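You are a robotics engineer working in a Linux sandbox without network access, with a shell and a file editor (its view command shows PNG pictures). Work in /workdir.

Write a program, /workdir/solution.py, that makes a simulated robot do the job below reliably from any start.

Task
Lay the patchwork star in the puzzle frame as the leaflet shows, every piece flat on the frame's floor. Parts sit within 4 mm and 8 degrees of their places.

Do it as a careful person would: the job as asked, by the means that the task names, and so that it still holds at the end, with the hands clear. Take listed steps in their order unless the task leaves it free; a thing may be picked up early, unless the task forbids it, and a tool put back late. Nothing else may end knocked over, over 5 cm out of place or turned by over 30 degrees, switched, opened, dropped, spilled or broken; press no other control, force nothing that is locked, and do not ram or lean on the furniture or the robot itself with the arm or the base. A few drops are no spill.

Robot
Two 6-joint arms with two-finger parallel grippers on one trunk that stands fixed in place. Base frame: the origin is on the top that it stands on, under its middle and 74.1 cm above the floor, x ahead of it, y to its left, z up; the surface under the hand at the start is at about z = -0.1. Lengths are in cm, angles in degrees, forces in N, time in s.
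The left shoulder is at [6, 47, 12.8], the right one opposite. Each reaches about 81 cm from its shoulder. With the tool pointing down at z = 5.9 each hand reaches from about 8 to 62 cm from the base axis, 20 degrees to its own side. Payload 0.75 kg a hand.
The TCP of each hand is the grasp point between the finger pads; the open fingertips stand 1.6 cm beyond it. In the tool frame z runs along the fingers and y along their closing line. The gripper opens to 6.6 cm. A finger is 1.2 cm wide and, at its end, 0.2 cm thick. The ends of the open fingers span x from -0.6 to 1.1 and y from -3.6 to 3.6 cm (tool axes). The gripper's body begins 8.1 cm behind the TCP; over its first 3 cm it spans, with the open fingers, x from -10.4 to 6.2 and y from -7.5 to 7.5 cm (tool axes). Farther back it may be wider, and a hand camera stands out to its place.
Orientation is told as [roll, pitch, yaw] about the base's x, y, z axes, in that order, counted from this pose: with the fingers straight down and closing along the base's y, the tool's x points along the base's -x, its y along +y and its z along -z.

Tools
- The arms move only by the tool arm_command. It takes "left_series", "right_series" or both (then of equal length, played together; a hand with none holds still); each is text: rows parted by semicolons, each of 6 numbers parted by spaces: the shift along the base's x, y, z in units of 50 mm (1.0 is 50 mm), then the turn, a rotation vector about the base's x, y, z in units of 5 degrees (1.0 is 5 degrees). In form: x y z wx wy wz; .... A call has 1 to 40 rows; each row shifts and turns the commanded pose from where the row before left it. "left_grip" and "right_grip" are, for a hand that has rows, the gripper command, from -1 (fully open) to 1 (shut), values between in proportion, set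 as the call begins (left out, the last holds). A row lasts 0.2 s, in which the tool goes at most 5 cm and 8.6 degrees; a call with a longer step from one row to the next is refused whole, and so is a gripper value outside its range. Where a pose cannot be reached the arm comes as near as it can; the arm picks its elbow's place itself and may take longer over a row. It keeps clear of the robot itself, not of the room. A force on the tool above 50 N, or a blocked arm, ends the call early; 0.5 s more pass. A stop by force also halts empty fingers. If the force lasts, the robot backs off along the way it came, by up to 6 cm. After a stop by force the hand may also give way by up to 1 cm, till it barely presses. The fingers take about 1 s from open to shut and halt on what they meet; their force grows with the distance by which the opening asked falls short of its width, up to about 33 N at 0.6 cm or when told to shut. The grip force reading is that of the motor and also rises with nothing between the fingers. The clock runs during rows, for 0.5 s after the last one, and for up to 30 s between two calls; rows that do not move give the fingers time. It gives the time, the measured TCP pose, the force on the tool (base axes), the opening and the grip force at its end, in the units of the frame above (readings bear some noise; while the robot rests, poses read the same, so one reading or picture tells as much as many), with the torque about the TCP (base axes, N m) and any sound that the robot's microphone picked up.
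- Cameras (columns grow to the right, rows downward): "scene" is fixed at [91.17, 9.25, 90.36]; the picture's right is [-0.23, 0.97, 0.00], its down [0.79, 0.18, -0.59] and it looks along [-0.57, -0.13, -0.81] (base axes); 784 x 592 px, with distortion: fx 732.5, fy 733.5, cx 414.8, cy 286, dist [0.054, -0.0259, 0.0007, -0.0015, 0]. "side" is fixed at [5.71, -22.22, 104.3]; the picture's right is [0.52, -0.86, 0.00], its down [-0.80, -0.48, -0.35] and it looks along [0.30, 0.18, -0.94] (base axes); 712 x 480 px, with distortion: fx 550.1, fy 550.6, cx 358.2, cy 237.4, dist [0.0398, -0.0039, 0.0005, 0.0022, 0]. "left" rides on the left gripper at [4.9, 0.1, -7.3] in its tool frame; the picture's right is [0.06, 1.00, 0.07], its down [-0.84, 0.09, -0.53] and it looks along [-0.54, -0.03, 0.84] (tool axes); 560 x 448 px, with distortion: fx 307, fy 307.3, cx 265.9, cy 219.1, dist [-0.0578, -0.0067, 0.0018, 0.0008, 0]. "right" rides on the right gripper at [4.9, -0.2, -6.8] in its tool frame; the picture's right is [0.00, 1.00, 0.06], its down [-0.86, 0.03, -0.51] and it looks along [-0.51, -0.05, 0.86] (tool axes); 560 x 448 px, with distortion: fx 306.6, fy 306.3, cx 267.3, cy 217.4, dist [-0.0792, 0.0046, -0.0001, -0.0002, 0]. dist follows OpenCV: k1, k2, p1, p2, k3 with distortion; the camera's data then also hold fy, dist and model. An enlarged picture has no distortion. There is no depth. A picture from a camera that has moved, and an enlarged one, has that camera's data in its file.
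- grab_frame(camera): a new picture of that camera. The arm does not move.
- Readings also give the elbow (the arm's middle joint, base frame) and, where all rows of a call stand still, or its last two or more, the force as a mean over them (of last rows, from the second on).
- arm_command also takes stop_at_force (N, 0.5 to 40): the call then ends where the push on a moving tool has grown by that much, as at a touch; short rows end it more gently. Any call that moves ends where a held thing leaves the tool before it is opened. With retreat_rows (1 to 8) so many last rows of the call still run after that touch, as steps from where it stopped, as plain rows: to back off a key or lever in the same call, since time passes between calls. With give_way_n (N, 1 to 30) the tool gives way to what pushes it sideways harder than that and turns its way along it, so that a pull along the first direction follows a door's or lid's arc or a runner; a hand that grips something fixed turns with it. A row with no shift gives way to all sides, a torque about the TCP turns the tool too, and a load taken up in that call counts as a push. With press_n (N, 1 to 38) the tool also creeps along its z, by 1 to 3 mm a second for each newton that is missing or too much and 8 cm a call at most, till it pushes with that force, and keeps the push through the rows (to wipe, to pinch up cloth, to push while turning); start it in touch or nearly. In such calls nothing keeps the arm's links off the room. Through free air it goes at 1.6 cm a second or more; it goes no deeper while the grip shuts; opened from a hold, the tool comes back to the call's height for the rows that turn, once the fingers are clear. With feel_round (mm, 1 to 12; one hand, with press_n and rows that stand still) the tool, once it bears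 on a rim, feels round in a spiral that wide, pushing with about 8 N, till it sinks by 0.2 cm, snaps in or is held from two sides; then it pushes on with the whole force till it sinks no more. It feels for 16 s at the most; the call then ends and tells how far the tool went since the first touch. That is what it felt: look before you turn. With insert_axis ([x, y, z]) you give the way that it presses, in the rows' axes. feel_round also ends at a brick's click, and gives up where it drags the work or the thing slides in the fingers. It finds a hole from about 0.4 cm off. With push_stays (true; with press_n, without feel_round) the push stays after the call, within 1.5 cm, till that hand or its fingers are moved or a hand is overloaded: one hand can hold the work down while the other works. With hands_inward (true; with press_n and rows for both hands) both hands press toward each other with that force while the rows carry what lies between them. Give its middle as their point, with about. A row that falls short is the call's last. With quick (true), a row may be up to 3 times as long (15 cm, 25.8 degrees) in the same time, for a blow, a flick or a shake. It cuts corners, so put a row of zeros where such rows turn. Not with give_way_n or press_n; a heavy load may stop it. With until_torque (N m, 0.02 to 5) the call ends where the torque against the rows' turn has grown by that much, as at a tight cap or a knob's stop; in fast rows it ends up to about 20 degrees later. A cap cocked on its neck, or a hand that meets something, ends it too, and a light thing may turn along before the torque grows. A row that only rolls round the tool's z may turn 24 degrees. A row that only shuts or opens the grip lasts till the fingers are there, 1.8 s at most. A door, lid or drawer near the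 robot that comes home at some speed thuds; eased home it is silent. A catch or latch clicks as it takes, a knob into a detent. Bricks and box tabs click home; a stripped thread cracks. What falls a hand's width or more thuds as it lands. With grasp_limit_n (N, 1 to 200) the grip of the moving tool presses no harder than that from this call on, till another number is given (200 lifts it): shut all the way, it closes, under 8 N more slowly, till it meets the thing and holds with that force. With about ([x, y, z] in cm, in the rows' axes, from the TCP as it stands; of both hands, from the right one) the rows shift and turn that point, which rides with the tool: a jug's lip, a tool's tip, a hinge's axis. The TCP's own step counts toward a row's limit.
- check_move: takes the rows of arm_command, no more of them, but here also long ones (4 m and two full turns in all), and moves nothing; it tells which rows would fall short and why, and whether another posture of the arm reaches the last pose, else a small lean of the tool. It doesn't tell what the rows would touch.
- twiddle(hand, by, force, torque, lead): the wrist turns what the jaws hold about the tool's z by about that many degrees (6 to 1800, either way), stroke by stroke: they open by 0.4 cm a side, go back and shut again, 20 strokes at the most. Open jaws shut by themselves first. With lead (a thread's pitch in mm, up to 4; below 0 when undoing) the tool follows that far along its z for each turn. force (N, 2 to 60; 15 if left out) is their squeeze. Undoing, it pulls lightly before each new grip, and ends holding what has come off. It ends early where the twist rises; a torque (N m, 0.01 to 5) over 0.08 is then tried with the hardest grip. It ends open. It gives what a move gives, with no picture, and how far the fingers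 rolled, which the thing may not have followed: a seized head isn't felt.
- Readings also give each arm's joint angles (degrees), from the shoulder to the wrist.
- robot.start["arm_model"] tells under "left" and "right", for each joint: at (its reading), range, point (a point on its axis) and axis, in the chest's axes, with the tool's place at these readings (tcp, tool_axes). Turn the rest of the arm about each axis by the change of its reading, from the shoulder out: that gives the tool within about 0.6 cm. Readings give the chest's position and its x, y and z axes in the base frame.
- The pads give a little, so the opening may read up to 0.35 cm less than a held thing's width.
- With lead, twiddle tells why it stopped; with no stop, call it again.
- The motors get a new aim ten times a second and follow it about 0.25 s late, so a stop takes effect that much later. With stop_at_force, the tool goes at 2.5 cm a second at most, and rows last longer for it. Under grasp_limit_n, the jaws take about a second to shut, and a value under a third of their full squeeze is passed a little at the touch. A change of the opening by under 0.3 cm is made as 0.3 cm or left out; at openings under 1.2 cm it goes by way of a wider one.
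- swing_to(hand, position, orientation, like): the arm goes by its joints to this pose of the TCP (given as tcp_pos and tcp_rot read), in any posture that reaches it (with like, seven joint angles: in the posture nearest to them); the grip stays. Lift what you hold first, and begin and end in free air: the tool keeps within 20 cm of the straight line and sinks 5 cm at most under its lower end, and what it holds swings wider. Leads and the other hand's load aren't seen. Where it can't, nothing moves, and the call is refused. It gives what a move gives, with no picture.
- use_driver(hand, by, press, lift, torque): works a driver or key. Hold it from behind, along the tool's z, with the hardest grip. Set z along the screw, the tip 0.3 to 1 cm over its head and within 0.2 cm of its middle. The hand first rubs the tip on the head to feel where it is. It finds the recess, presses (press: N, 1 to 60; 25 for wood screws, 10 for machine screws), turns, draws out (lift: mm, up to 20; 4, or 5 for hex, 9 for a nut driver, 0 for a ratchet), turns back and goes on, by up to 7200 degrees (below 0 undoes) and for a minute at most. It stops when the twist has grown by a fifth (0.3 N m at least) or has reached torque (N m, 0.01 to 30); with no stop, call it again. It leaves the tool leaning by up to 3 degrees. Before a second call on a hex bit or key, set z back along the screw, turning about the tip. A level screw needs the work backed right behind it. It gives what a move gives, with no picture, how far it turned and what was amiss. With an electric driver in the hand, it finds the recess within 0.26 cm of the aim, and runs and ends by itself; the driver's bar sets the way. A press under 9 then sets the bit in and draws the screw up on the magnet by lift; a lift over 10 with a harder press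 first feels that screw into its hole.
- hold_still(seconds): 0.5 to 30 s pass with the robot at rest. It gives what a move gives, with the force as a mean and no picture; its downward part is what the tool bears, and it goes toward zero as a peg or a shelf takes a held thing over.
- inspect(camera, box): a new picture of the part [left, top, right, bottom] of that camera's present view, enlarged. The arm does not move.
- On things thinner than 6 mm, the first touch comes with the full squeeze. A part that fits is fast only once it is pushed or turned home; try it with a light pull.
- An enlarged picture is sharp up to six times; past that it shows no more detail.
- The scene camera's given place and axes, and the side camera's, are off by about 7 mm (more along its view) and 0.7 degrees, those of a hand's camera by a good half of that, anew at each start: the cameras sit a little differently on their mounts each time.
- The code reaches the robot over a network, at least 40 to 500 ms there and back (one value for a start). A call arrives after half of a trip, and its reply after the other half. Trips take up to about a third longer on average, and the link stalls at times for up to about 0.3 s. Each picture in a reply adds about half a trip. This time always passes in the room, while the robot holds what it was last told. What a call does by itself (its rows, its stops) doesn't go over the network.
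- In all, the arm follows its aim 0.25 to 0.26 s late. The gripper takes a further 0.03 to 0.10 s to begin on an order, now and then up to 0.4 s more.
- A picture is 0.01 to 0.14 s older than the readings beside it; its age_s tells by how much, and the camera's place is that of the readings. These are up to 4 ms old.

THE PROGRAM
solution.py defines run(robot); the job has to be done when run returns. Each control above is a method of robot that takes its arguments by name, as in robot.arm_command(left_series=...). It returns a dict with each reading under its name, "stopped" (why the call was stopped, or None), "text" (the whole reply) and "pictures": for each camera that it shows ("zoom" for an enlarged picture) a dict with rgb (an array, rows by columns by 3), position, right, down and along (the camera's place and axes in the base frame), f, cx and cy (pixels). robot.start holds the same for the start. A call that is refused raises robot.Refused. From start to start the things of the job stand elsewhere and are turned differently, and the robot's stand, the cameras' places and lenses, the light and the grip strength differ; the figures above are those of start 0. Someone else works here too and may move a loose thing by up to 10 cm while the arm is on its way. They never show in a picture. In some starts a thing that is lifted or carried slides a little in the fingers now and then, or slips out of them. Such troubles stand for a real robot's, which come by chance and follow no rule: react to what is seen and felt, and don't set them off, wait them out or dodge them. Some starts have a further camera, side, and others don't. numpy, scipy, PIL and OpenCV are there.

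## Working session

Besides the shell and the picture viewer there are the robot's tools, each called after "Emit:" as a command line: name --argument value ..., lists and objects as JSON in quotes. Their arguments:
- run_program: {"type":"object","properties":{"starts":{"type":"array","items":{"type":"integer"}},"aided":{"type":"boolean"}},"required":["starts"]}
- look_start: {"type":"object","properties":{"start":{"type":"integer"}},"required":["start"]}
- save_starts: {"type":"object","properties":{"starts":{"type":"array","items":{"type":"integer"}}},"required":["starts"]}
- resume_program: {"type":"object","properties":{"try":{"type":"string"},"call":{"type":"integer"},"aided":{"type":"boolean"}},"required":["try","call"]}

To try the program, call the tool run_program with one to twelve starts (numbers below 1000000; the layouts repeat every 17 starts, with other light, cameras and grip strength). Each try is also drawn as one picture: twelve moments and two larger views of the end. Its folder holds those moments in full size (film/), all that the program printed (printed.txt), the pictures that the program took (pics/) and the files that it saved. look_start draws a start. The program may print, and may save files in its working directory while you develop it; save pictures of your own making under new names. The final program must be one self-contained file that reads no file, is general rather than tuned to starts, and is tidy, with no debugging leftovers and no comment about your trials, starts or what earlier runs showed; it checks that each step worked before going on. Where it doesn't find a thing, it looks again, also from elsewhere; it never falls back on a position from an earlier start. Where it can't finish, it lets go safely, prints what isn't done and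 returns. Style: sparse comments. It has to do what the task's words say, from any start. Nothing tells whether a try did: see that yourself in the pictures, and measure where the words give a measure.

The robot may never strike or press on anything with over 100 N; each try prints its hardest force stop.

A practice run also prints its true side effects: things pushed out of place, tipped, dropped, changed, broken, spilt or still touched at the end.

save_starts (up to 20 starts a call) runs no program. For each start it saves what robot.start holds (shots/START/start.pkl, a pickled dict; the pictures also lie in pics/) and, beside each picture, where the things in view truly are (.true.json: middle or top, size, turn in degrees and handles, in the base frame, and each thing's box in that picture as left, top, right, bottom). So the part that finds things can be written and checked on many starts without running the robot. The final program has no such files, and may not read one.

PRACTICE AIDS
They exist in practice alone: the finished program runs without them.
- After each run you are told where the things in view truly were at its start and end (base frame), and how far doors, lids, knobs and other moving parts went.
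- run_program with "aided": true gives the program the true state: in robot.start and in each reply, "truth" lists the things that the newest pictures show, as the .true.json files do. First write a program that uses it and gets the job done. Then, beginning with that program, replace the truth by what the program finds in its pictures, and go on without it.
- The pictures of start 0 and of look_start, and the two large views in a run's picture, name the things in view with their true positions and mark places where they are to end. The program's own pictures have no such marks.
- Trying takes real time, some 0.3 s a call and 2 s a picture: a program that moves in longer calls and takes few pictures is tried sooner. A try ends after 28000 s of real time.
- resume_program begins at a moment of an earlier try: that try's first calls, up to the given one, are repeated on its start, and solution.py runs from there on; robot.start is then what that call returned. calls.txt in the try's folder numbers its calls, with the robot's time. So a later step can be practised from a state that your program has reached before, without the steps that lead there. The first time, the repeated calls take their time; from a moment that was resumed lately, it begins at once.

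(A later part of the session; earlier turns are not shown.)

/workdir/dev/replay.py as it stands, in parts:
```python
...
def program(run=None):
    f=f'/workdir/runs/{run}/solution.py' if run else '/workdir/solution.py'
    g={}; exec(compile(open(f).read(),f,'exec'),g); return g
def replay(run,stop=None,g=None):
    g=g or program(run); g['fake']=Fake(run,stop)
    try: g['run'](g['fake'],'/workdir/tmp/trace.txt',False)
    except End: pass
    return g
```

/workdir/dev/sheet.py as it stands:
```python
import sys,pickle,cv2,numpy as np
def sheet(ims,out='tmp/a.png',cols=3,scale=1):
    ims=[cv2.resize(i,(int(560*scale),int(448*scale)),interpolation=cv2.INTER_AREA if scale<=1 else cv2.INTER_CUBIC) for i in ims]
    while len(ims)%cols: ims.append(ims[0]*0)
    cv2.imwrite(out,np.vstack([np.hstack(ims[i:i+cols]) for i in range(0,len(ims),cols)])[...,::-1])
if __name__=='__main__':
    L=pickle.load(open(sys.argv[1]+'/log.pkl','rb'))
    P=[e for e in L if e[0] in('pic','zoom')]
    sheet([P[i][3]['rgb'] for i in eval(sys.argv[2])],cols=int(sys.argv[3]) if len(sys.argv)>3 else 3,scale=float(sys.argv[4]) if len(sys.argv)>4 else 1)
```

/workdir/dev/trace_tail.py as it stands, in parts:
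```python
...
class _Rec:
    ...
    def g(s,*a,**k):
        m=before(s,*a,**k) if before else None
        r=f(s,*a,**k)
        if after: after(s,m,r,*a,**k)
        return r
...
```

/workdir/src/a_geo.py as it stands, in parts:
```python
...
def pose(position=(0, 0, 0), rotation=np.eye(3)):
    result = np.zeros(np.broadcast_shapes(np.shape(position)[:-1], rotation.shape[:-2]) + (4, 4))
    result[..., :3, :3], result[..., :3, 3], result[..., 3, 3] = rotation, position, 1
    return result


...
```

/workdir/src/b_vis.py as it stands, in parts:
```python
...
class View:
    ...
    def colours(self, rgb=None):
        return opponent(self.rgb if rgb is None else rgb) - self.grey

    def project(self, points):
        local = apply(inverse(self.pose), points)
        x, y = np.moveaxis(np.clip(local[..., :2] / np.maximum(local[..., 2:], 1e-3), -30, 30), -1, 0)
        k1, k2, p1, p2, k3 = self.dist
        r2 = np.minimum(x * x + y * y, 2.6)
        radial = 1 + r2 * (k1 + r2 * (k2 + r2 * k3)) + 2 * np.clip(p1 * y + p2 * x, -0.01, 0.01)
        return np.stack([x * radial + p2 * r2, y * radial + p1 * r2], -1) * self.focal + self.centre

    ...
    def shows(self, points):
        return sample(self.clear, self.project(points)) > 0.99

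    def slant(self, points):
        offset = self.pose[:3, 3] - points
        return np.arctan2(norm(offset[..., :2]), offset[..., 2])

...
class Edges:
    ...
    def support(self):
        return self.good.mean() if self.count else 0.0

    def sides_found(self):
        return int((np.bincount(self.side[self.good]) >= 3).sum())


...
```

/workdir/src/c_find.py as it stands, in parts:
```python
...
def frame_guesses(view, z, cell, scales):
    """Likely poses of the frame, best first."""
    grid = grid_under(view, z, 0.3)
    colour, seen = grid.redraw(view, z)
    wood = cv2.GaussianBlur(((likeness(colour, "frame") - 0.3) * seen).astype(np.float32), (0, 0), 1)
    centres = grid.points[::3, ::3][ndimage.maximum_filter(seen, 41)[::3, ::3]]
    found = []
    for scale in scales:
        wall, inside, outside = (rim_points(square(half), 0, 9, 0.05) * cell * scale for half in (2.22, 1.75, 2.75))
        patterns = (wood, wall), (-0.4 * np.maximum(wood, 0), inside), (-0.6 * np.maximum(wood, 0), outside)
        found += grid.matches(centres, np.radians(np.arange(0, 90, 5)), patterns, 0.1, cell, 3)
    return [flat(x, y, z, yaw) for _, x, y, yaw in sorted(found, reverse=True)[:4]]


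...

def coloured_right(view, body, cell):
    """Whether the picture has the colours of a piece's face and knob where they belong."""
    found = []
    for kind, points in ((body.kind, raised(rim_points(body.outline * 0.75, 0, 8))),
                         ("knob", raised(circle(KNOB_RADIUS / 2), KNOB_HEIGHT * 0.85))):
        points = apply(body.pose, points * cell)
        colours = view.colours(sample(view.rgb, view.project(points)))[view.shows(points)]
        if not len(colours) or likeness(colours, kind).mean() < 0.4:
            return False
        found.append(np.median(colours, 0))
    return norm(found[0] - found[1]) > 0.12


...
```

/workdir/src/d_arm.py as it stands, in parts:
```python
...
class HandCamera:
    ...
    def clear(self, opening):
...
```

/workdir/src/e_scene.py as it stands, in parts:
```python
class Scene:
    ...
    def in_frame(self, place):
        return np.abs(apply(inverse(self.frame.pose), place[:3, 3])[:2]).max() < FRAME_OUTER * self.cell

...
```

```bash
cd /workdir && grep -n -A21 's\] cell' runs/017_start9/trace.txt | cut -c1-130; grep -E 'TAKE|GONE|NEW|SEARCH|TROUBLE|INSPECT' runs/017_start9/trace.txt | cut -c1-150
```

```text
16:[58 161s] cell 4.7451568382717895 4.76980506014102 vs truth [ 0.59  0.68 -0.04] 0.3 tilt 0 first red pieces 19
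17-[58 161s]     green (29.23 36.01 0.98 y83 t0.1) vs truth [ 0.73  1.01 -0.06] 0.2 tilt 0
18-[58 161s]     green (39.66 24.87 0.83 y1 t0.0) vs truth [ 0.96  1.27 -0.2 ] 1.2 tilt 0
19-[58 161s]     red (17.44 27.11 0.56 y-124 t0.1) vs truth [ 1.15  1.14 -0.01] 0.3 tilt 0
20-[58 161s]     red (30.90 27.89 0.79 y2 t0.0) vs truth [ 0.94  1.18 -0.24] 0.5 tilt 0
21-[58 161s]     red (35.94 45.62 0.83 y-88 t0.0) vs truth [ 0.72  1.07 -0.2 ] 0.6 tilt 0
22-[58 161s]     green (46.81 44.21 0.78 y4 t0.3) vs truth [18.31  9.21 -0.25] 10.6 tilt 0
23-[58 161s]     red (46.56 35.85 0.83 y-120 t0.0) vs truth [ 0.74  1.2  -0.21] 0.2 tilt 0
24-[58 161s]     blue (40.21 37.83 0.81 y159 t0.0) vs truth [ 0.71  1.11 -0.22] 0.7 tilt 0
25-[58 161s]     blue (47.61 27.04 0.94 y-26 t0.0) vs truth [ 1.05  1.37 -0.09] 0.5 tilt 0
26-[58 161s]     yellow (40.85 -18.31 1.07 y33 t0.1) vs truth [0.15 0.99 0.03] 1.2 tilt 0
27-[58 161s]     white (10.26 -29.69 0.81 y-159 t0.0) vs truth [0.51 0.2  0.24] 1.2 tilt 0
28-[58 161s]     white (29.23 -16.77 0.97 y77 t0.1) vs truth [ 0.05  0.68 -0.07] 1.7 tilt 0
29-[58 161s]     white (32.25 -29.16 0.89 y-49 t0.0) vs truth [ 0.4   0.9  -0.14] 1.3 tilt 0
30-[58 161s]     white (25.61 -32.83 1.01 y-47 t0.0) vs truth [ 0.46  0.66 -0.03] 1.8 tilt 0
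31-[58 161s]     green (37.94 -32.84 0.97 y8 t0.1) vs truth [ -0.76 -56.44  -0.07] 8.2 tilt 0
32-[58 161s]     blue (44.14 -26.13 0.87 y-96 t0.1) vs truth [ 0.4   1.2  -0.16] 1.9 tilt 0
33-[58 161s]     blue (43.97 -34.23 0.82 y107 t0.0) vs truth [ 0.62  1.19 -0.22] 1.3 tilt 0
34-[58 161s]     green (37.69 24.80 0.85 y1 t0.1) vs truth [-1.01  1.2  -0.18] 1.3 tilt 0
35-[58 161s]     white (55.97 12.79 0.56 y-88 t10.1) vs truth [26.79 30.24 -0.48] -162.7 tilt 0
36-[60 167s] TAKE green left (28.80 35.54 1.00 y83 t0.2) -> (29.89 13.01 2.07 y92 t0.0) slot 1 cost 0.23 yaw 140 lean 0 vs truth [
37-[64 172s]   piece sup 1.00 n60 sides 4 all 1.00 n60 [ 0.3 -1.  -0.4  0.1  0.  -0. ]
[60 167s] TAKE green left (28.80 35.54 1.00 y83 t0.2) -> (29.89 13.01 2.07 y92 t0.0) slot 1 cost 0.23 yaw 140 lean 0 vs truth [ 0.3   0.54 -0.03] -0.3
[97 229s] TAKE green left (46.30 43.69 0.73 y4 t0.1) -> (43.96 13.73 2.00 y2 t0.0) slot 0 cost 0.30 yaw 70 lean 0 vs truth [ 7.6  20.09 -0.31] 4.1 til
[133 288s] TAKE green right (38.28 -33.31 1.01 y7 t0.2) -> (30.35 -1.10 2.00 y3 t0.0) slot 2 cost 0.34 yaw 0 lean 0 vs truth [  9.18 -45.71  -1.02] 5.
[164 346s] TAKE green left (39.01 24.16 0.94 y1 t0.2) -> (44.50 -0.54 1.99 y3 t0.0) slot 3 cost 23.56 yaw 90 lean -20 vs truth [ 0.41  0.56 -0.09] 0.6
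[202 418s] TAKE white right (32.63 -29.52 1.16 y-50 t0.1) -> (37.54 -1.73 2.08 y-132 t0.0) slot 6 cost 0.41 yaw -30 lean 0 vs truth [0.78 0.55 0.13] -
[248 492s] TAKE white right (25.95 -32.88 1.09 y-48 t0.0) -> (29.12 5.72 2.07 y138 t0.0) slot 5 cost 0.79 yaw 140 lean -10 vs truth [0.81 0.61 0.05] 0
[293 574s] TAKE white left (29.48 5.80 2.12 y138 t0.0) -> (29.11 5.65 2.12 y138 t0.0) slot 5 cost 0.00 yaw 20 lean 0 vs truth [0.53 0.72 0.08] -0.1 ti
[319 621s] TAKE white right (29.81 -16.78 0.99 y75 t0.1) -> (17.00 -5.00 0.53 y0 t0.0) slot None cost 2.65 yaw 0 lean 0 vs truth [ 0.63  0.66 -0.05] 0
[323 627s] TROUBLE the piece is not where it was
[330 642s]   GONE white (29.81 -16.78 0.99 y75 t0.1)
[332 646s] TAKE white right (10.47 -29.37 0.70 y-160 t0.0) -> (17.00 -5.00 0.54 y40 t0.0) slot None cost 2.98 yaw -110 lean -10 vs truth [0.72 0.52 0.
[358 709s] TAKE white left (17.17 -4.86 0.80 y41 t0.0) -> (36.68 13.93 2.12 y48 t0.0) slot 4 cost 0.28 yaw 0 lean 0 vs truth [0.7  0.59 0.23] 0.7 tilt
[398 765s]   GONE green (38.99 24.18 0.99 y1 t0.2)
[401 778s]   GONE white (55.97 12.79 0.56 y-88 t10.1)
[401 778s] SEARCH white [55.97 12.79  0.56]
[427 839s]   NEW white (28.08 -24.08 0.82 y76 t0.3)
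[434 869s] TAKE white right (27.81 -23.75 0.97 y75 t0.0) -> (17.00 -5.00 0.47 y0 t0.0) slot None cost 2.70 yaw 0 lean 0 vs truth [ 0.63  0.6  -0.06] 0
[461 929s] TAKE white left (17.18 -4.99 0.81 y-0 t0.0) -> (44.92 6.59 2.05 y-42 t0.0) slot 7 cost 0.59 yaw -50 lean 10 vs truth [0.58 0.51 0.24] -0.0 
[512 998s] TAKE red left (30.24 27.21 0.96 y2 t0.1) -> (33.47 12.37 2.06 y3 t0.0) slot 8 cost 0.15 yaw 0 lean 0 vs truth [ 0.28  0.51 -0.08] 0.1 tilt 
[547 1054s] TAKE red left (35.39 44.88 0.86 y-88 t0.0) -> (43.15 9.75 2.07 y-87 t0.0) slot 11 cost 0.36 yaw 0 lean 0 vs truth [ 0.17  0.32 -0.18] 0.7 
[584 1112s] TAKE red left (16.60 26.60 0.72 y-124 t0.0) -> (30.80 2.80 2.08 y93 t0.0) slot 9 cost 0.40 yaw 70 lean 0 vs truth [0.31 0.64 0.15] 0.5 til
[621 1174s] TAKE red left (46.04 35.20 0.86 y-120 t0.0) -> (40.48 0.15 2.08 y-177 t0.0) slot 10 cost 0.69 yaw 120 lean 10 vs truth [ 0.22  0.55 -0.18]
[660 1236s] TAKE blue left (46.91 26.32 0.96 y-27 t0.1) -> (39.82 12.79 2.07 y93 t0.0) slot 12 cost 0.26 yaw 90 lean 0 vs truth [ 0.35  0.65 -0.08] 0.
[702 1312s] TAKE blue right (44.45 -26.79 1.01 y-97 t0.1) -> (34.21 -0.14 2.07 y-87 t0.0) slot 14 cost 0.31 yaw 0 lean 0 vs truth [ 0.7   0.54 -0.02] 
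[747 1386s] TAKE blue left (39.67 37.17 0.84 y158 t0.0) -> (30.45 9.18 2.07 y-177 t0.0) slot 13 cost 0.32 yaw 50 lean 0 vs truth [ 0.17  0.44 -0.2 ] 0
[783 1451s] TAKE blue right (43.99 -34.76 0.75 y106 t0.0) -> (43.38 3.63 2.06 y3 t0.0) slot 15 cost 1.95 yaw 50 lean 20 vs truth [ 0.64  0.66 -0.28] 0
[826 1516s] TAKE yellow right (41.39 -18.70 1.10 y32 t0.2) -> (36.86 6.51 2.05 y3 t0.0) slot 16 cost 1.49 yaw 60 lean 20 vs truth [0.69 0.6  0.06] -0.
[874 1596s] TROUBLE not every piece could be checked
[899 1644s] TROUBLE not every piece could be checked
[924 1692s] TROUBLE not every piece could be checked
[949 1740s] TROUBLE not every piece could be checked
[974 1788s] TROUBLE not every piece could be checked
[999 1836s] TROUBLE not every piece could be checked
```

```bash
cd /workdir && grep -E '^\[(8[4-7][0-9]) ' runs/017_start9/trace.txt | cut -c1-130 | tail -22; grep -n grab runs/017_start9/calls.txt | sed -n '1,3p'
```

```text
[846 1548s]     settle True 1 [ 0.4  0.3 -0.9  0.2 -0.4  0.1] [-0.5, -1.5, -0.5]
[848 1550s]     settle True 1 [ 0.   0.7  1.3  0.6 -0.5  0. ] [-0.6, -1.4, 0.7]
[849 1550s]   inhand sup 0.97 n131 sides 4 all 0.97 n131 [ 0.  -0.1 -0.  -0.  -0.   0. ] knob [ 0.2 -0.2 -0.4] axis [-19.4   0.3]
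[849 1550s]   frame r  True sup 1.00 n9 sides 2 all 0.97 n289 [ 0.1 -0.1 -0.5  0.   0.   0. ] cell 4.753 (36.84 6.51 1.84 y3 t0.0)
[849 1550s]     settle True 0 [ 0.3  1.1  0.   0.6 -0.6  0.1] [-0.6, -1.4, 0.7]
[851 1555s]     settle True 0 [-0.9 -1.1  5.5  0.5 -0.1 -0.3] [0.0, -1.6, -2.0]
[854 1559s]   frame r  True sup 0.99 n130 sides 4 all 0.97 n742 [ 0.1 -0.   0.7 -0.1  0.  -0. ] cell 4.752 (36.84 6.55 1.83 y3 t0.
[854 1559s] LAID yellow moved [-0.1  0.5 -1.   0.5 -0.6 -0.1] off [1.54 0.08 0.08 0.14] from aim 1.5 clear -93.1 open 0 known 17 v
[856 1563s]   frame r  True sup 1.00 n102 sides 3 all 0.98 n547 [-0.5  0.4 -0.4 -0.  -0.1  0. ] cell 4.752 (36.85 6.53 1.84 y3 t0.
[858 1566s]   frame r  True sup 0.96 n101 sides 3 all 0.98 n521 [ 0.7 -1.  -0.1  0.2  0.1  0. ] cell 4.752 (36.85 6.56 1.85 y3 t0.
[860 1569s]   frame r  True sup 0.97 n86 sides 3 all 0.95 n508 [-0.   0.6 -0.2 -0.1  0.  -0.1] cell 4.752 (36.84 6.53 1.85 y3 t0.0
[862 1575s]   frame r  True sup 1.00 n109 sides 3 all 0.99 n577 [-0.4  0.4  0.  -0.2 -0.   0. ] cell 4.752 (36.84 6.52 1.86 y3 t0.
[864 1577s]   frame r  True sup 0.99 n91 sides 2 all 0.99 n501 [ 0.2  0.   0.2  0.  -0.1  0. ] cell 4.752 (36.85 6.53 1.86 y3 t0.0
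[866 1581s]   frame r  True sup 0.96 n101 sides 3 all 0.97 n526 [ 0.3 -0.3 -0.1  0.1  0.1  0. ] cell 4.752 (36.84 6.53 1.86 y3 t0.
[868 1587s]   frame r  True sup 0.98 n97 sides 3 all 0.95 n589 [-0.3 -0.1  0.1 -0.2 -0.1  0. ] cell 4.752 (36.85 6.53 1.86 y3 t0.0
[870 1590s]   frame r  True sup 1.00 n101 sides 3 all 0.98 n544 [-0.1  0.3 -0.1 -0.  -0.  -0. ] cell 4.752 (36.85 6.53 1.85 y3 t0.
[872 1594s]   frame r  True sup 0.97 n101 sides 3 all 0.98 n561 [ 0.2 -0.1  0.   0.1  0.1  0.1] cell 4.752 (36.85 6.53 1.86 y3 t0.
[874 1596s]   frame r  True sup 0.97 n100 sides 3 all 0.96 n512 [ 0.3  0.  -0.1  0.   0.  -0. ] cell 4.752 (36.85 6.52 1.86 y3 t0.
[874 1596s] TROUBLE not every piece could be checked
[874 1596s] RECOVER 1 None
[876 1600s]     settle True 0 [ 0.1 -1.4  0.5 -0.   0.  -0.7] [-5.0, -5.3, -0.8]
[879 1606s]   frame r  True sup 1.00 n126 sides 4 all 0.95 n644 [-0.8 -0.4  0.6 -0.1  0.  -0.1] cell 4.750 (36.86 6.53 1.87 y3 t0.
3:3 13.4 s grab_frame
5:5 17.1 s grab_frame
7:7 19.8 s grab_frame
```

```bash
cd /workdir/dev && cat > meas.py <<'EOF'
"""meas.py RUNPREFIX... : records every measurement of a known piece (support, colours) into tmp/meas_RUN.pkl"""
import sys,glob
from replay import *
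for pre in sys.argv[1:]:
  for d in sorted(glob.glob(f'/workdir/runs/{pre}')):
    run=d.split('/')[-1]; g=program(run); S=g['Scene']; old=S.measure; oldrefit=g['refit']; R=[]; cur=[]
    def refit(*a,**k):
        e=oldrefit(*a,**k); cur.append(e); return e
    g['refit']=refit
    def me(s,view,piece):
        cur.clear(); r=old(s,view,piece); e=cur[0]
        for o in cur[1:]:
            if o.support()>e.support()+0.12: e=o
        b=e.body; row=dict(call=g['fake'].i,kind=b.kind,known=piece in s.pieces,ok=r is not None,sup=e.support(),share=e.share,sides=e.sides_found(),n=e.count,pose=b.pose,guess=piece.pose,
                 inframe=s.in_frame(b.pose),slant=view.slant(b.pose[:3,3])/g['DEG'],dist=g['norm'](view.pose[:3,3]-b.pose[:3,3]),col=g['coloured_right'](view,b,s.cell),prep=not g['_G']['job'].slots)
        for name,pts in (('face',g['raised'](g['rim_points'](b.outline*0.75,0,8))),('knob',g['raised'](g['circle'](0.069),0.42*0.85))):
            p=g['apply'](b.pose,pts*s.cell); p=p[view.shows(p)]
            row[name]=view.colours(g['sample'](view.rgb,view.project(p))) if len(p) else np.zeros((0,3))
        R.append(row); return r
    S.measure=me; replay(run,None,g); pickle.dump(R,open(f'/workdir/tmp/meas_{run}.pkl','wb'))
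    for r in R:
        if r['known'] and not r['ok'] and not r['prep']:
            f=lambda c,k:'%s %.2f'%(np.median(c,0).round(2),g['likeness'](c,k).mean()) if len(c) else '-'
            print(run,r['call'],r['kind'],r['guess'][:2,3].round(1),'sup %.2f share %.2f sides %d slant %.0f'%(r['sup'],r['share'],r['sides'],r['slant']),r['col'],f(r['face'],r['kind']),f(r['knob'],'knob'))
EOF
(time python meas.py 017_start9 017_start17 > ../tmp/m1.txt) 2>&1 | grep real & (python meas.py 017_start6 017_start8 > ../tmp/m2.txt); wait; wc -l ../tmp/m1.txt ../tmp/m2.txt; head -40 ../tmp/m1.txt | cut -c1-170; head -70 ../tmp/m2.txt | cut -c1-170
```

```text
real	1m59.747s
  16 ../tmp/m1.txt
  63 ../tmp/m2.txt
  79 total
Not finished: not every piece could be checked. Pieces not in place: {}.
truth max [2.13 0.74 0.   1.  ]
017_start9 330 white [ 29.8 -16.8] sup 0.36 share 0.94 sides 1 slant 23 False [ 5.09 -0.   -0.01] 1.00 [ 5.09 -0.   -0.01] 0.00
017_start9 398 green [39.  24.2] sup 0.00 share 0.92 sides 0 slant 41 False [ 4.88 -0.   -0.01] 0.00 [ 4.93 -0.   -0.01] 0.00
017_start9 401 white [56.  12.8] sup 0.36 share 1.00 sides 2 slant 2 False [ 4.64 -0.06 -0.01] 0.71 [ 5.11 -0.01 -0.01] 0.00
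017_start9 421 red [35.4 45.1] sup 0.89 share 0.69 sides 2 slant 34 True [4.69 0.52 0.19] 0.96 [4.99 0.16 0.28] 1.00
017_start9 906 yellow [36.9  6.4] sup 1.00 share 0.55 sides 3 slant 35 True [5.13 0.08 0.61] 1.00 [4.98 0.07 0.27] 1.00
017_start9 981 yellow [36.9  6.4] sup 1.00 share 0.54 sides 3 slant 34 True [4.97 0.09 0.62] 1.00 [4.8  0.07 0.28] 1.00
The star is laid.
truth max [2.08 1.44 0.   1.  ]
017_start17 94 red [49.8 21. ] sup 1.00 share 0.60 sides 2 slant 39 True [4.76 0.54 0.33] 0.87 [5.25 0.11 0.24] 1.00
017_start17 445 blue [29.4 36.9] sup 0.96 share 0.70 sides 2 slant 34 True [ 4.68 -0.15 -0.42] 0.75 [4.95 0.12 0.26] 1.00
017_start17 616 blue [29.3 36.8] sup 1.00 share 0.76 sides 2 slant 44 True [ 4.65 -0.14 -0.4 ] 0.83 [5.07 0.11 0.23] 1.00
017_start17 718 white [35.4  8.9] sup 1.00 share 0.69 sides 2 slant 29 True [5.37 0.   0.01] 1.00 [5.15 0.1  0.22] 1.00
017_start17 831 green [29.  9.] sup 0.86 share 0.78 sides 4 slant 40 False [ 5.15 -0.15  0.03] 0.33 [5.29 0.07 0.22] 1.00
017_start17 895 red [28.3 -0.1] sup 0.75 share 0.88 sides 2 slant 33 True [4.65 0.44 0.3 ] 0.91 [5.08 0.13 0.29] 1.00
The star is laid.
truth max [2.48 0.22 0.   3.  ]
017_start6 512 blue [44.9 22.3] sup 0.95 share 0.58 sides 2 slant 42 True [ 4.36 -0.16 -0.47] 0.83 [4.77 0.09 0.32] 1.00
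017_start6 700 blue [37.8  0.1] sup 0.83 share 0.85 sides 2 slant 33 True [ 4.79 -0.09 -0.29] 0.83 [5.18 0.09 0.26] 1.00
017_start6 722 white [34.5  0.9] sup 1.00 share 0.69 sides 2 slant 28 True [ 5.53 -0.03 -0.02] 1.00 [5.29 0.06 0.22] 1.00
017_start6 895 green [41.2  1.6] sup 0.95 share 0.54 sides 3 slant 34 True [ 5.   -0.13  0.11] 0.84 [5.16 0.13 0.2 ] 1.00
017_start6 897 green [28.1 -1. ] sup 1.00 share 1.00 sides 4 slant 32 False [ 5.2  -0.13  0.1 ] 0.82 [5.45 0.03 0.12] 0.38
017_start6 899 green [28.1 -1. ] sup 1.00 share 0.76 sides 4 slant 44 False [ 5.22 -0.14  0.13] 0.83 [ 5.47 -0.01  0.11] 0.29
017_start6 907 green [28.1 -1. ] sup 1.00 share 1.00 sides 4 slant 33 False [ 5.21 -0.13  0.1 ] 0.82 [5.45 0.02 0.11] 0.31
017_start6 913 green [28.1 -1. ] sup 1.00 share 1.00 sides 4 slant 17 False [ 5.13 -0.16  0.17] 1.00 [ 5.48 -0.02  0.11] 0.19
017_start6 929 green [28.1 -1.1] sup 1.00 share 1.00 sides 4 slant 33 False [ 5.24 -0.13  0.1 ] 0.82 [ 5.47 -0.    0.1 ] 0.16
017_start6 938 green [28.1 -1.1] sup 1.00 share 1.00 sides 4 slant 33 False [ 5.21 -0.13  0.1 ] 0.81 [5.45 0.03 0.11] 0.35
017_start6 952 green [41.2  1.6] sup 0.95 share 0.54 sides 3 slant 34 True [ 5.04 -0.12  0.11] 0.84 [5.21 0.13 0.2 ] 1.00
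017_start6 962 green [28.1 -1.1] sup 1.00 share 1.00 sides 4 slant 32 False [ 5.22 -0.13  0.1 ] 0.82 [5.46 0.02 0.11] 0.28
017_start6 972 green [28.1 -1.1] sup 1.00 share 1.00 sides 4 slant 32 False [ 5.24 -0.13  0.1 ] 0.82 [5.47 0.01 0.1 ] 0.20
017_start6 980 green [28.1 -1. ] sup 1.00 share 1.00 sides 4 slant 17 False [ 5.09 -0.17  0.17] 1.00 [5.45 0.01 0.13] 0.39
017_start6 988 yellow [35.9 -6.3] sup 1.00 share 0.70 sides 3 slant 14 False [5.3  0.06 0.41] 1.00 [ 5.46 -0.01  0.12] 0.18
017_start6 988 green [28.1 -1.1] sup 1.00 share 1.00 sides 4 slant 33 False [ 5.27 -0.13  0.1 ] 0.81 [ 5.49 -0.02  0.09] 0.07
017_start6 998 green [28.1 -1.1] sup 1.00 share 1.00 sides 4 slant 32 False [ 5.23 -0.13  0.11] 0.83 [5.46 0.01 0.11] 0.29
017_start6 1010 green [28.1 -1. ] sup 1.00 share 0.76 sides 4 slant 44 False [ 5.23 -0.14  0.13] 0.83 [ 5.48 -0.01  0.11] 0.27
017_start6 1018 green [28.1 -1.1] sup 1.00 share 1.00 sides 4 slant 33 False [ 5.22 -0.13  0.11] 0.82 [5.46 0.02 0.11] 0.30
017_start6 1022 green [28.1 -1.1] sup 1.00 share 0.82 sides 4 slant 43 False [ 5.24 -0.14  0.13] 0.86 [ 5.47 -0.    0.11] 0.30
017_start6 1030 green [28.1 -1.1] sup 1.00 share 1.00 sides 4 slant 32 False [ 5.21 -0.13  0.1 ] 0.82 [5.45 0.01 0.11] 0.31
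017_start6 1036 green [41.2  1.6] sup 1.00 share 0.54 sides 3 slant 33 True [ 4.97 -0.13  0.11] 0.84 [5.13 0.13 0.2 ] 1.00
The star is laid.
truth max [2.63 1.42 0.   1.  ]
017_start8 100 blue [37.4 46.9] sup 1.00 share 0.50 sides 2 slant 45 True [ 5.02 -0.14 -0.34] 0.76 [5.34 0.05 0.21] 1.00
017_start8 276 white [29.5  8.8] sup 1.00 share 0.96 sides 3 slant 32 False [ 5.55 -0.11 -0.12] 0.37 [5.31 0.03 0.22] 0.78
017_start8 295 blue [ 48.7 -28.6] sup 1.00 share 0.94 sides 3 slant 25 False [ 4.86 -0.28 -0.54] 0.90 [ 5.36 -0.03  0.19] 0.18
017_start8 297 white [ 15.3 -17.8] sup 0.98 share 1.00 sides 3 slant 31 False [ 5.56 -0.13 -0.13] 0.23 [5.23 0.09 0.27] 0.92
017_start8 312 red [26.8 26.9] sup 1.00 share 0.75 sides 2 slant 16 True [4.56 0.71 0.3 ] 1.00 [5.22 0.16 0.34] 1.00
017_start8 371 white [17.  -4.9] sup 0.99 share 1.00 sides 3 slant 19 False [ 5.56 -0.13 -0.13] 0.26 [5.22 0.09 0.32] 1.00
017_start8 373 white [37.1  0.4] sup 0.89 share 0.95 sides 3 slant 39 False [ 5.56 -0.13 -0.14] 0.24 [5.21 0.1  0.3 ] 1.00
017_start8 453 white [17.1 -4.9] sup 0.99 share 1.00 sides 3 slant 19 False [ 5.56 -0.13 -0.14] 0.12 [ 5.34 -0.01  0.2 ] 0.48
017_start8 715 white [29.8  8.8] sup 1.00 share 0.85 sides 3 slant 36 False [ 5.56 -0.13 -0.13] 0.29 [5.31 0.02 0.22] 0.79
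017_start8 749 white [29.7  8.9] sup 1.00 share 0.63 sides 2 slant 28 True [ 5.51 -0.04 -0.1 ] 0.91 [5.31 0.06 0.25] 1.00
017_start8 907 white [29.6  8.9] sup 1.00 share 0.93 sides 3 slant 19 False [ 5.55 -0.12 -0.13] 0.35 [ 5.36 -0.02  0.17] 0.18
017_start8 909 white [38.1 16.3] sup 1.00 share 0.73 sides 3 slant 22 False [ 5.56 -0.13 -0.13] 0.34 [5.26 0.06 0.27] 1.00
017_start8 915 white [29.7  8.9] sup 1.00 share 0.77 sides 3 slant 25 False [ 5.56 -0.13 -0.13] 0.35 [ 5.35 -0.01  0.18] 0.43
017_start8 928 blue [34.   2.2] sup 0.71 share 0.91 sides 3 slant 22 False [ 4.93 -0.23 -0.48] 0.88 [ 5.39 -0.06  0.16] 0.09
017_start8 928 white [29.6  8.9] sup 1.00 share 0.64 sides 3 slant 35 False [ 5.56 -0.13 -0.14] 0.24 [ 5.4  -0.06  0.13] 0.02
017_start8 936 white [29.6  8.9] sup 1.00 share 0.92 sides 3 slant 19 False [ 5.56 -0.13 -0.14] 0.24 [ 5.38 -0.04  0.16] 0.03
017_start8 958 white [45.7  7.8] sup 1.00 share 0.79 sides 3 slant 43 False [ 5.55 -0.13 -0.11] 0.35 [5.31 0.03 0.21] 0.70
017_start8 960 red [44.3 11. ] sup 0.72 share 0.88 sides 2 slant 43 True [4.69 0.57 0.28] 0.67 [5.14 0.08 0.33] 0.88
017_start8 964 white [29.6  8.9] sup 0.99 share 0.80 sides 3 slant 26 False [ 5.56 -0.13 -0.14] 0.18 [ 5.4  -0.07  0.15] 0.00
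017_start8 970 white [29.6  8.9] sup 1.00 share 0.79 sides 3 slant 26 False [ 5.56 -0.13 -0.13] 0.29 [ 5.35 -0.01  0.18] 0.37
017_start8 978 white [29.6  8.9] sup 1.00 share 0.91 sides 3 slant 20 False [ 5.56 -0.13 -0.13] 0.30 [ 5.37 -0.03  0.16] 0.08
017_start8 982 white [38.1 16.3] sup 1.00 share 0.72 sides 3 slant 46 False [ 5.55 -0.13 -0.12] 0.39 [5.25 0.07 0.28] 1.00
017_start8 982 blue [34.   2.2] sup 0.86 share 0.95 sides 3 slant 23 False [ 4.9  -0.23 -0.48] 0.92 [ 5.37 -0.03  0.17] 0.25
017_start8 994 blue [34.   2.2] sup 0.66 share 0.91 sides 3 slant 22 False [ 4.94 -0.23 -0.49] 0.88 [ 5.4  -0.06  0.15] 0.04
017_start8 994 white [29.6  8.9] sup 1.00 share 0.61 sides 3 slant 36 False [ 5.56 -0.13 -0.14] 0.24 [ 5.41 -0.06  0.13] 0.00
017_start8 1008 white [29.6  8.9] sup 1.00 share 0.93 sides 3 slant 20 False [ 5.56 -0.13 -0.14] 0.27 [ 5.38 -0.03  0.16] 0.07
017_start8 1017 blue [31.4 11.9] sup 0.73 share 0.96 sides 3 slant 22 False [ 5.04 -0.17 -0.38] 0.89 [ 5.36 -0.02  0.18] 0.37
017_start8 1017 white [29.6  8.9] sup 1.00 share 0.93 sides 3 slant 19 False [ 5.56 -0.13 -0.14] 0.22 [ 5.39 -0.05  0.15] 0.00
017_start8 1029 blue [34.   2.1] sup 0.98 share 0.91 sides 3 slant 22 False [ 4.88 -0.24 -0.49] 0.88 [ 5.36 -0.03  0.18] 0.30
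017_start8 1029 white [29.6  8.9] sup 1.00 share 0.61 sides 3 slant 35 False [ 5.55 -0.11 -0.12] 0.44 [ 5.38 -0.03  0.14] 0.12
017_start8 1053 white [45.7  7.8] sup 1.00 share 0.81 sides 3 slant 43 False [ 5.54 -0.12 -0.1 ] 0.39 [5.3  0.04 0.22] 0.78
017_start8 1055 red [44.3 11. ] sup 0.71 share 0.88 sides 2 slant 44 True [4.75 0.55 0.28] 0.59 [5.16 0.06 0.32] 0.80
017_start8 1055 white [29.6  8.9] sup 1.00 share 0.86 sides 3 slant 41 False [ 5.55 -0.12 -0.12] 0.42 [ 5.36 -0.02  0.16] 0.40
017_start8 1055 blue [34.   2.2] sup 0.88 share 0.60 sides 3 slant 26 False [ 4.96 -0.18 -0.41] 0.82 [ 5.37 -0.03  0.16] 0.36
017_start8 1057 red [44.3 11. ] sup 1.00 share 0.61 sides 2 slant 44 False [4.75 0.42 0.31] 0.58 [ 4.62 -0.14  0.39] 0.32
017_start8 1057 blue [34.   2.2] sup 0.92 share 0.68 sides 3 slant 29 False [ 5.06 -0.13 -0.32] 0.73 [ 5.37 -0.02  0.16] 0.40
017_start8 1059 white [29.6  8.9] sup 1.00 share 0.60 sides 3 slant 35 False [ 5.55 -0.13 -0.12] 0.44 [ 5.38 -0.03  0.15] 0.29
```

```bash
cd /workdir/dev && rm -f ../tmp/a.png && python show.py 017_start9 858 862 866 870 874 room | tail -1
```

```text
(no output)
```

View /workdir/tmp/a.png

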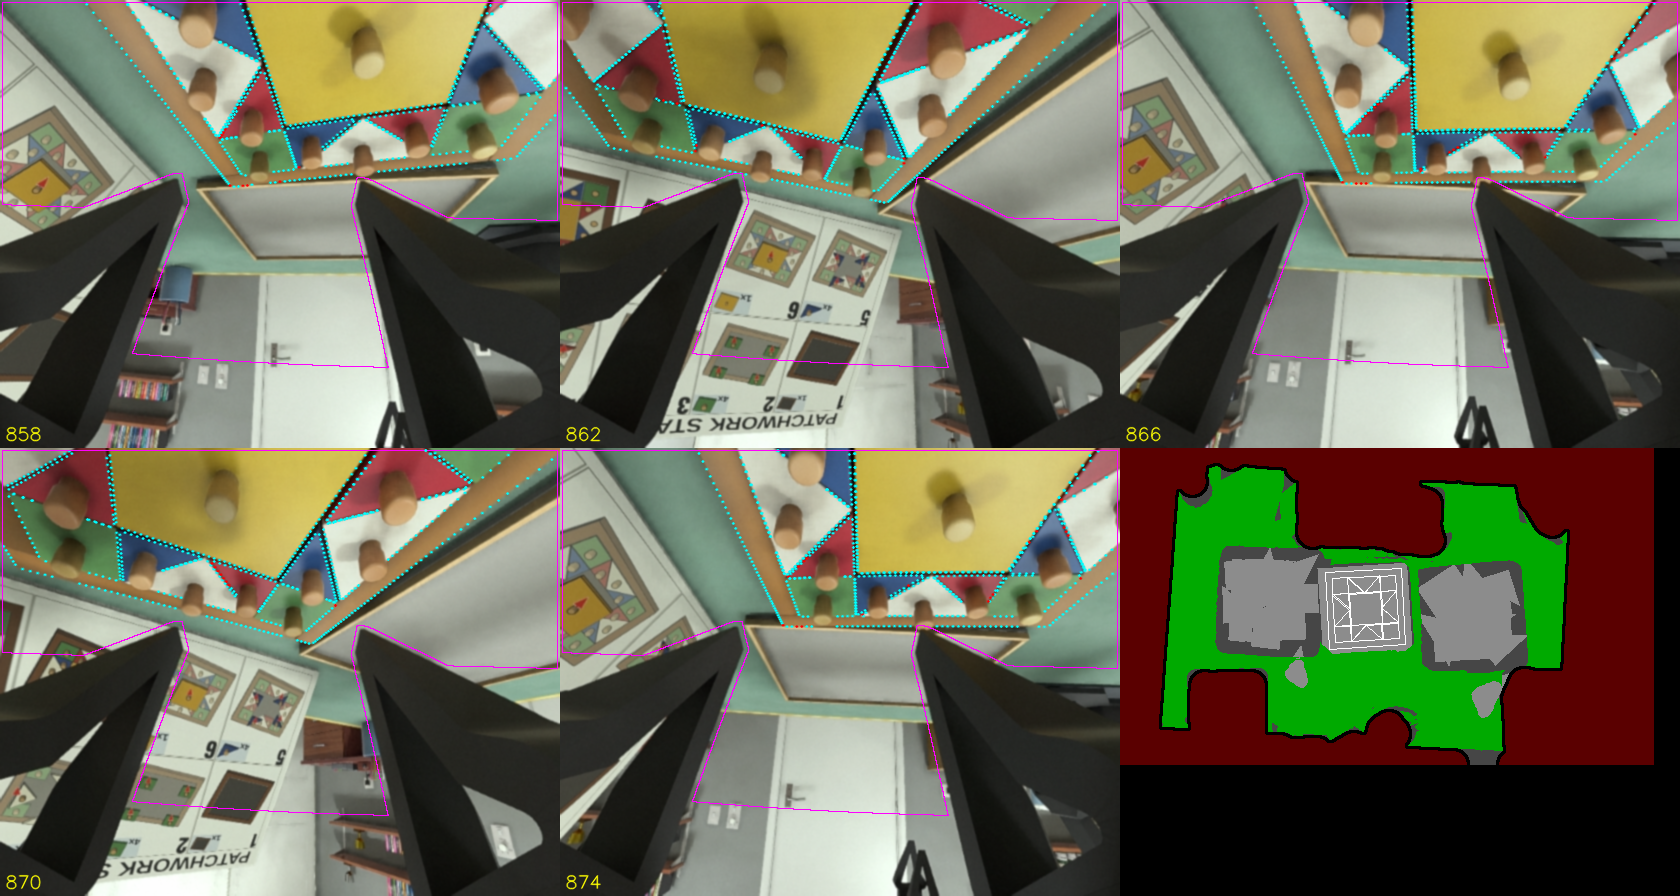

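```bash
cd /workdir && python - <<'EOF'
import json,glob
for s in range(17):
    f=glob.glob(f'shots/{s}/pics/*scene*.true.json')[0]; T=json.load(open(f))
    T=T if isinstance(T,list) else T.get('things',T)
    if s==9: print([t for t in T if 'tri' not in t['name'] and 'square' not in t['name']])
    print(s,[(t['name'][:12],[round(x) for x in t['centre'][:2]],round(t['yaw'])) for t in T if 'tri' not in t['name'] and 'square' not in t['name']])
EOF
```

```text
0 [('puzzle frame', [35, 1], -97)]
1 [('puzzle frame', [41, 4], 107)]
2 [('puzzle frame', [33, -2], -85)]
3 [('puzzle frame', [26, 1], -151)]
4 [('puzzle frame', [36, 0], -86)]
5 [('puzzle frame', [35, -16], -90)]
6 [('puzzle frame', [37, -8], -79)]
7 [('puzzle frame', [26, 7], 8)]
8 [('puzzle frame', [37, 9], -94)]
[{'name': 'puzzle frame', 'centre': [36.7, 5.5, 0.7], 'size': [23.0, 23.0, 2.3], 'yaw': -88.0, 'tilt': 0, 'foot_top_z': [-0.4, 1.9], 'box': [313, 217, 438, 352]}]
9 [('puzzle frame', [37, 6], -88)]
10 [('puzzle frame', [36, -5], -100)]
11 [('puzzle frame', [36, 2], -175)]
12 [('puzzle frame', [42, -9], -106)]
13 [('puzzle frame', [38, 1], -85)]
14 [('puzzle frame', [39, 2], -174)]
15 [('puzzle frame', [36, -12], 7)]
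16 [('puzzle frame', [37, -4], 17)]
```

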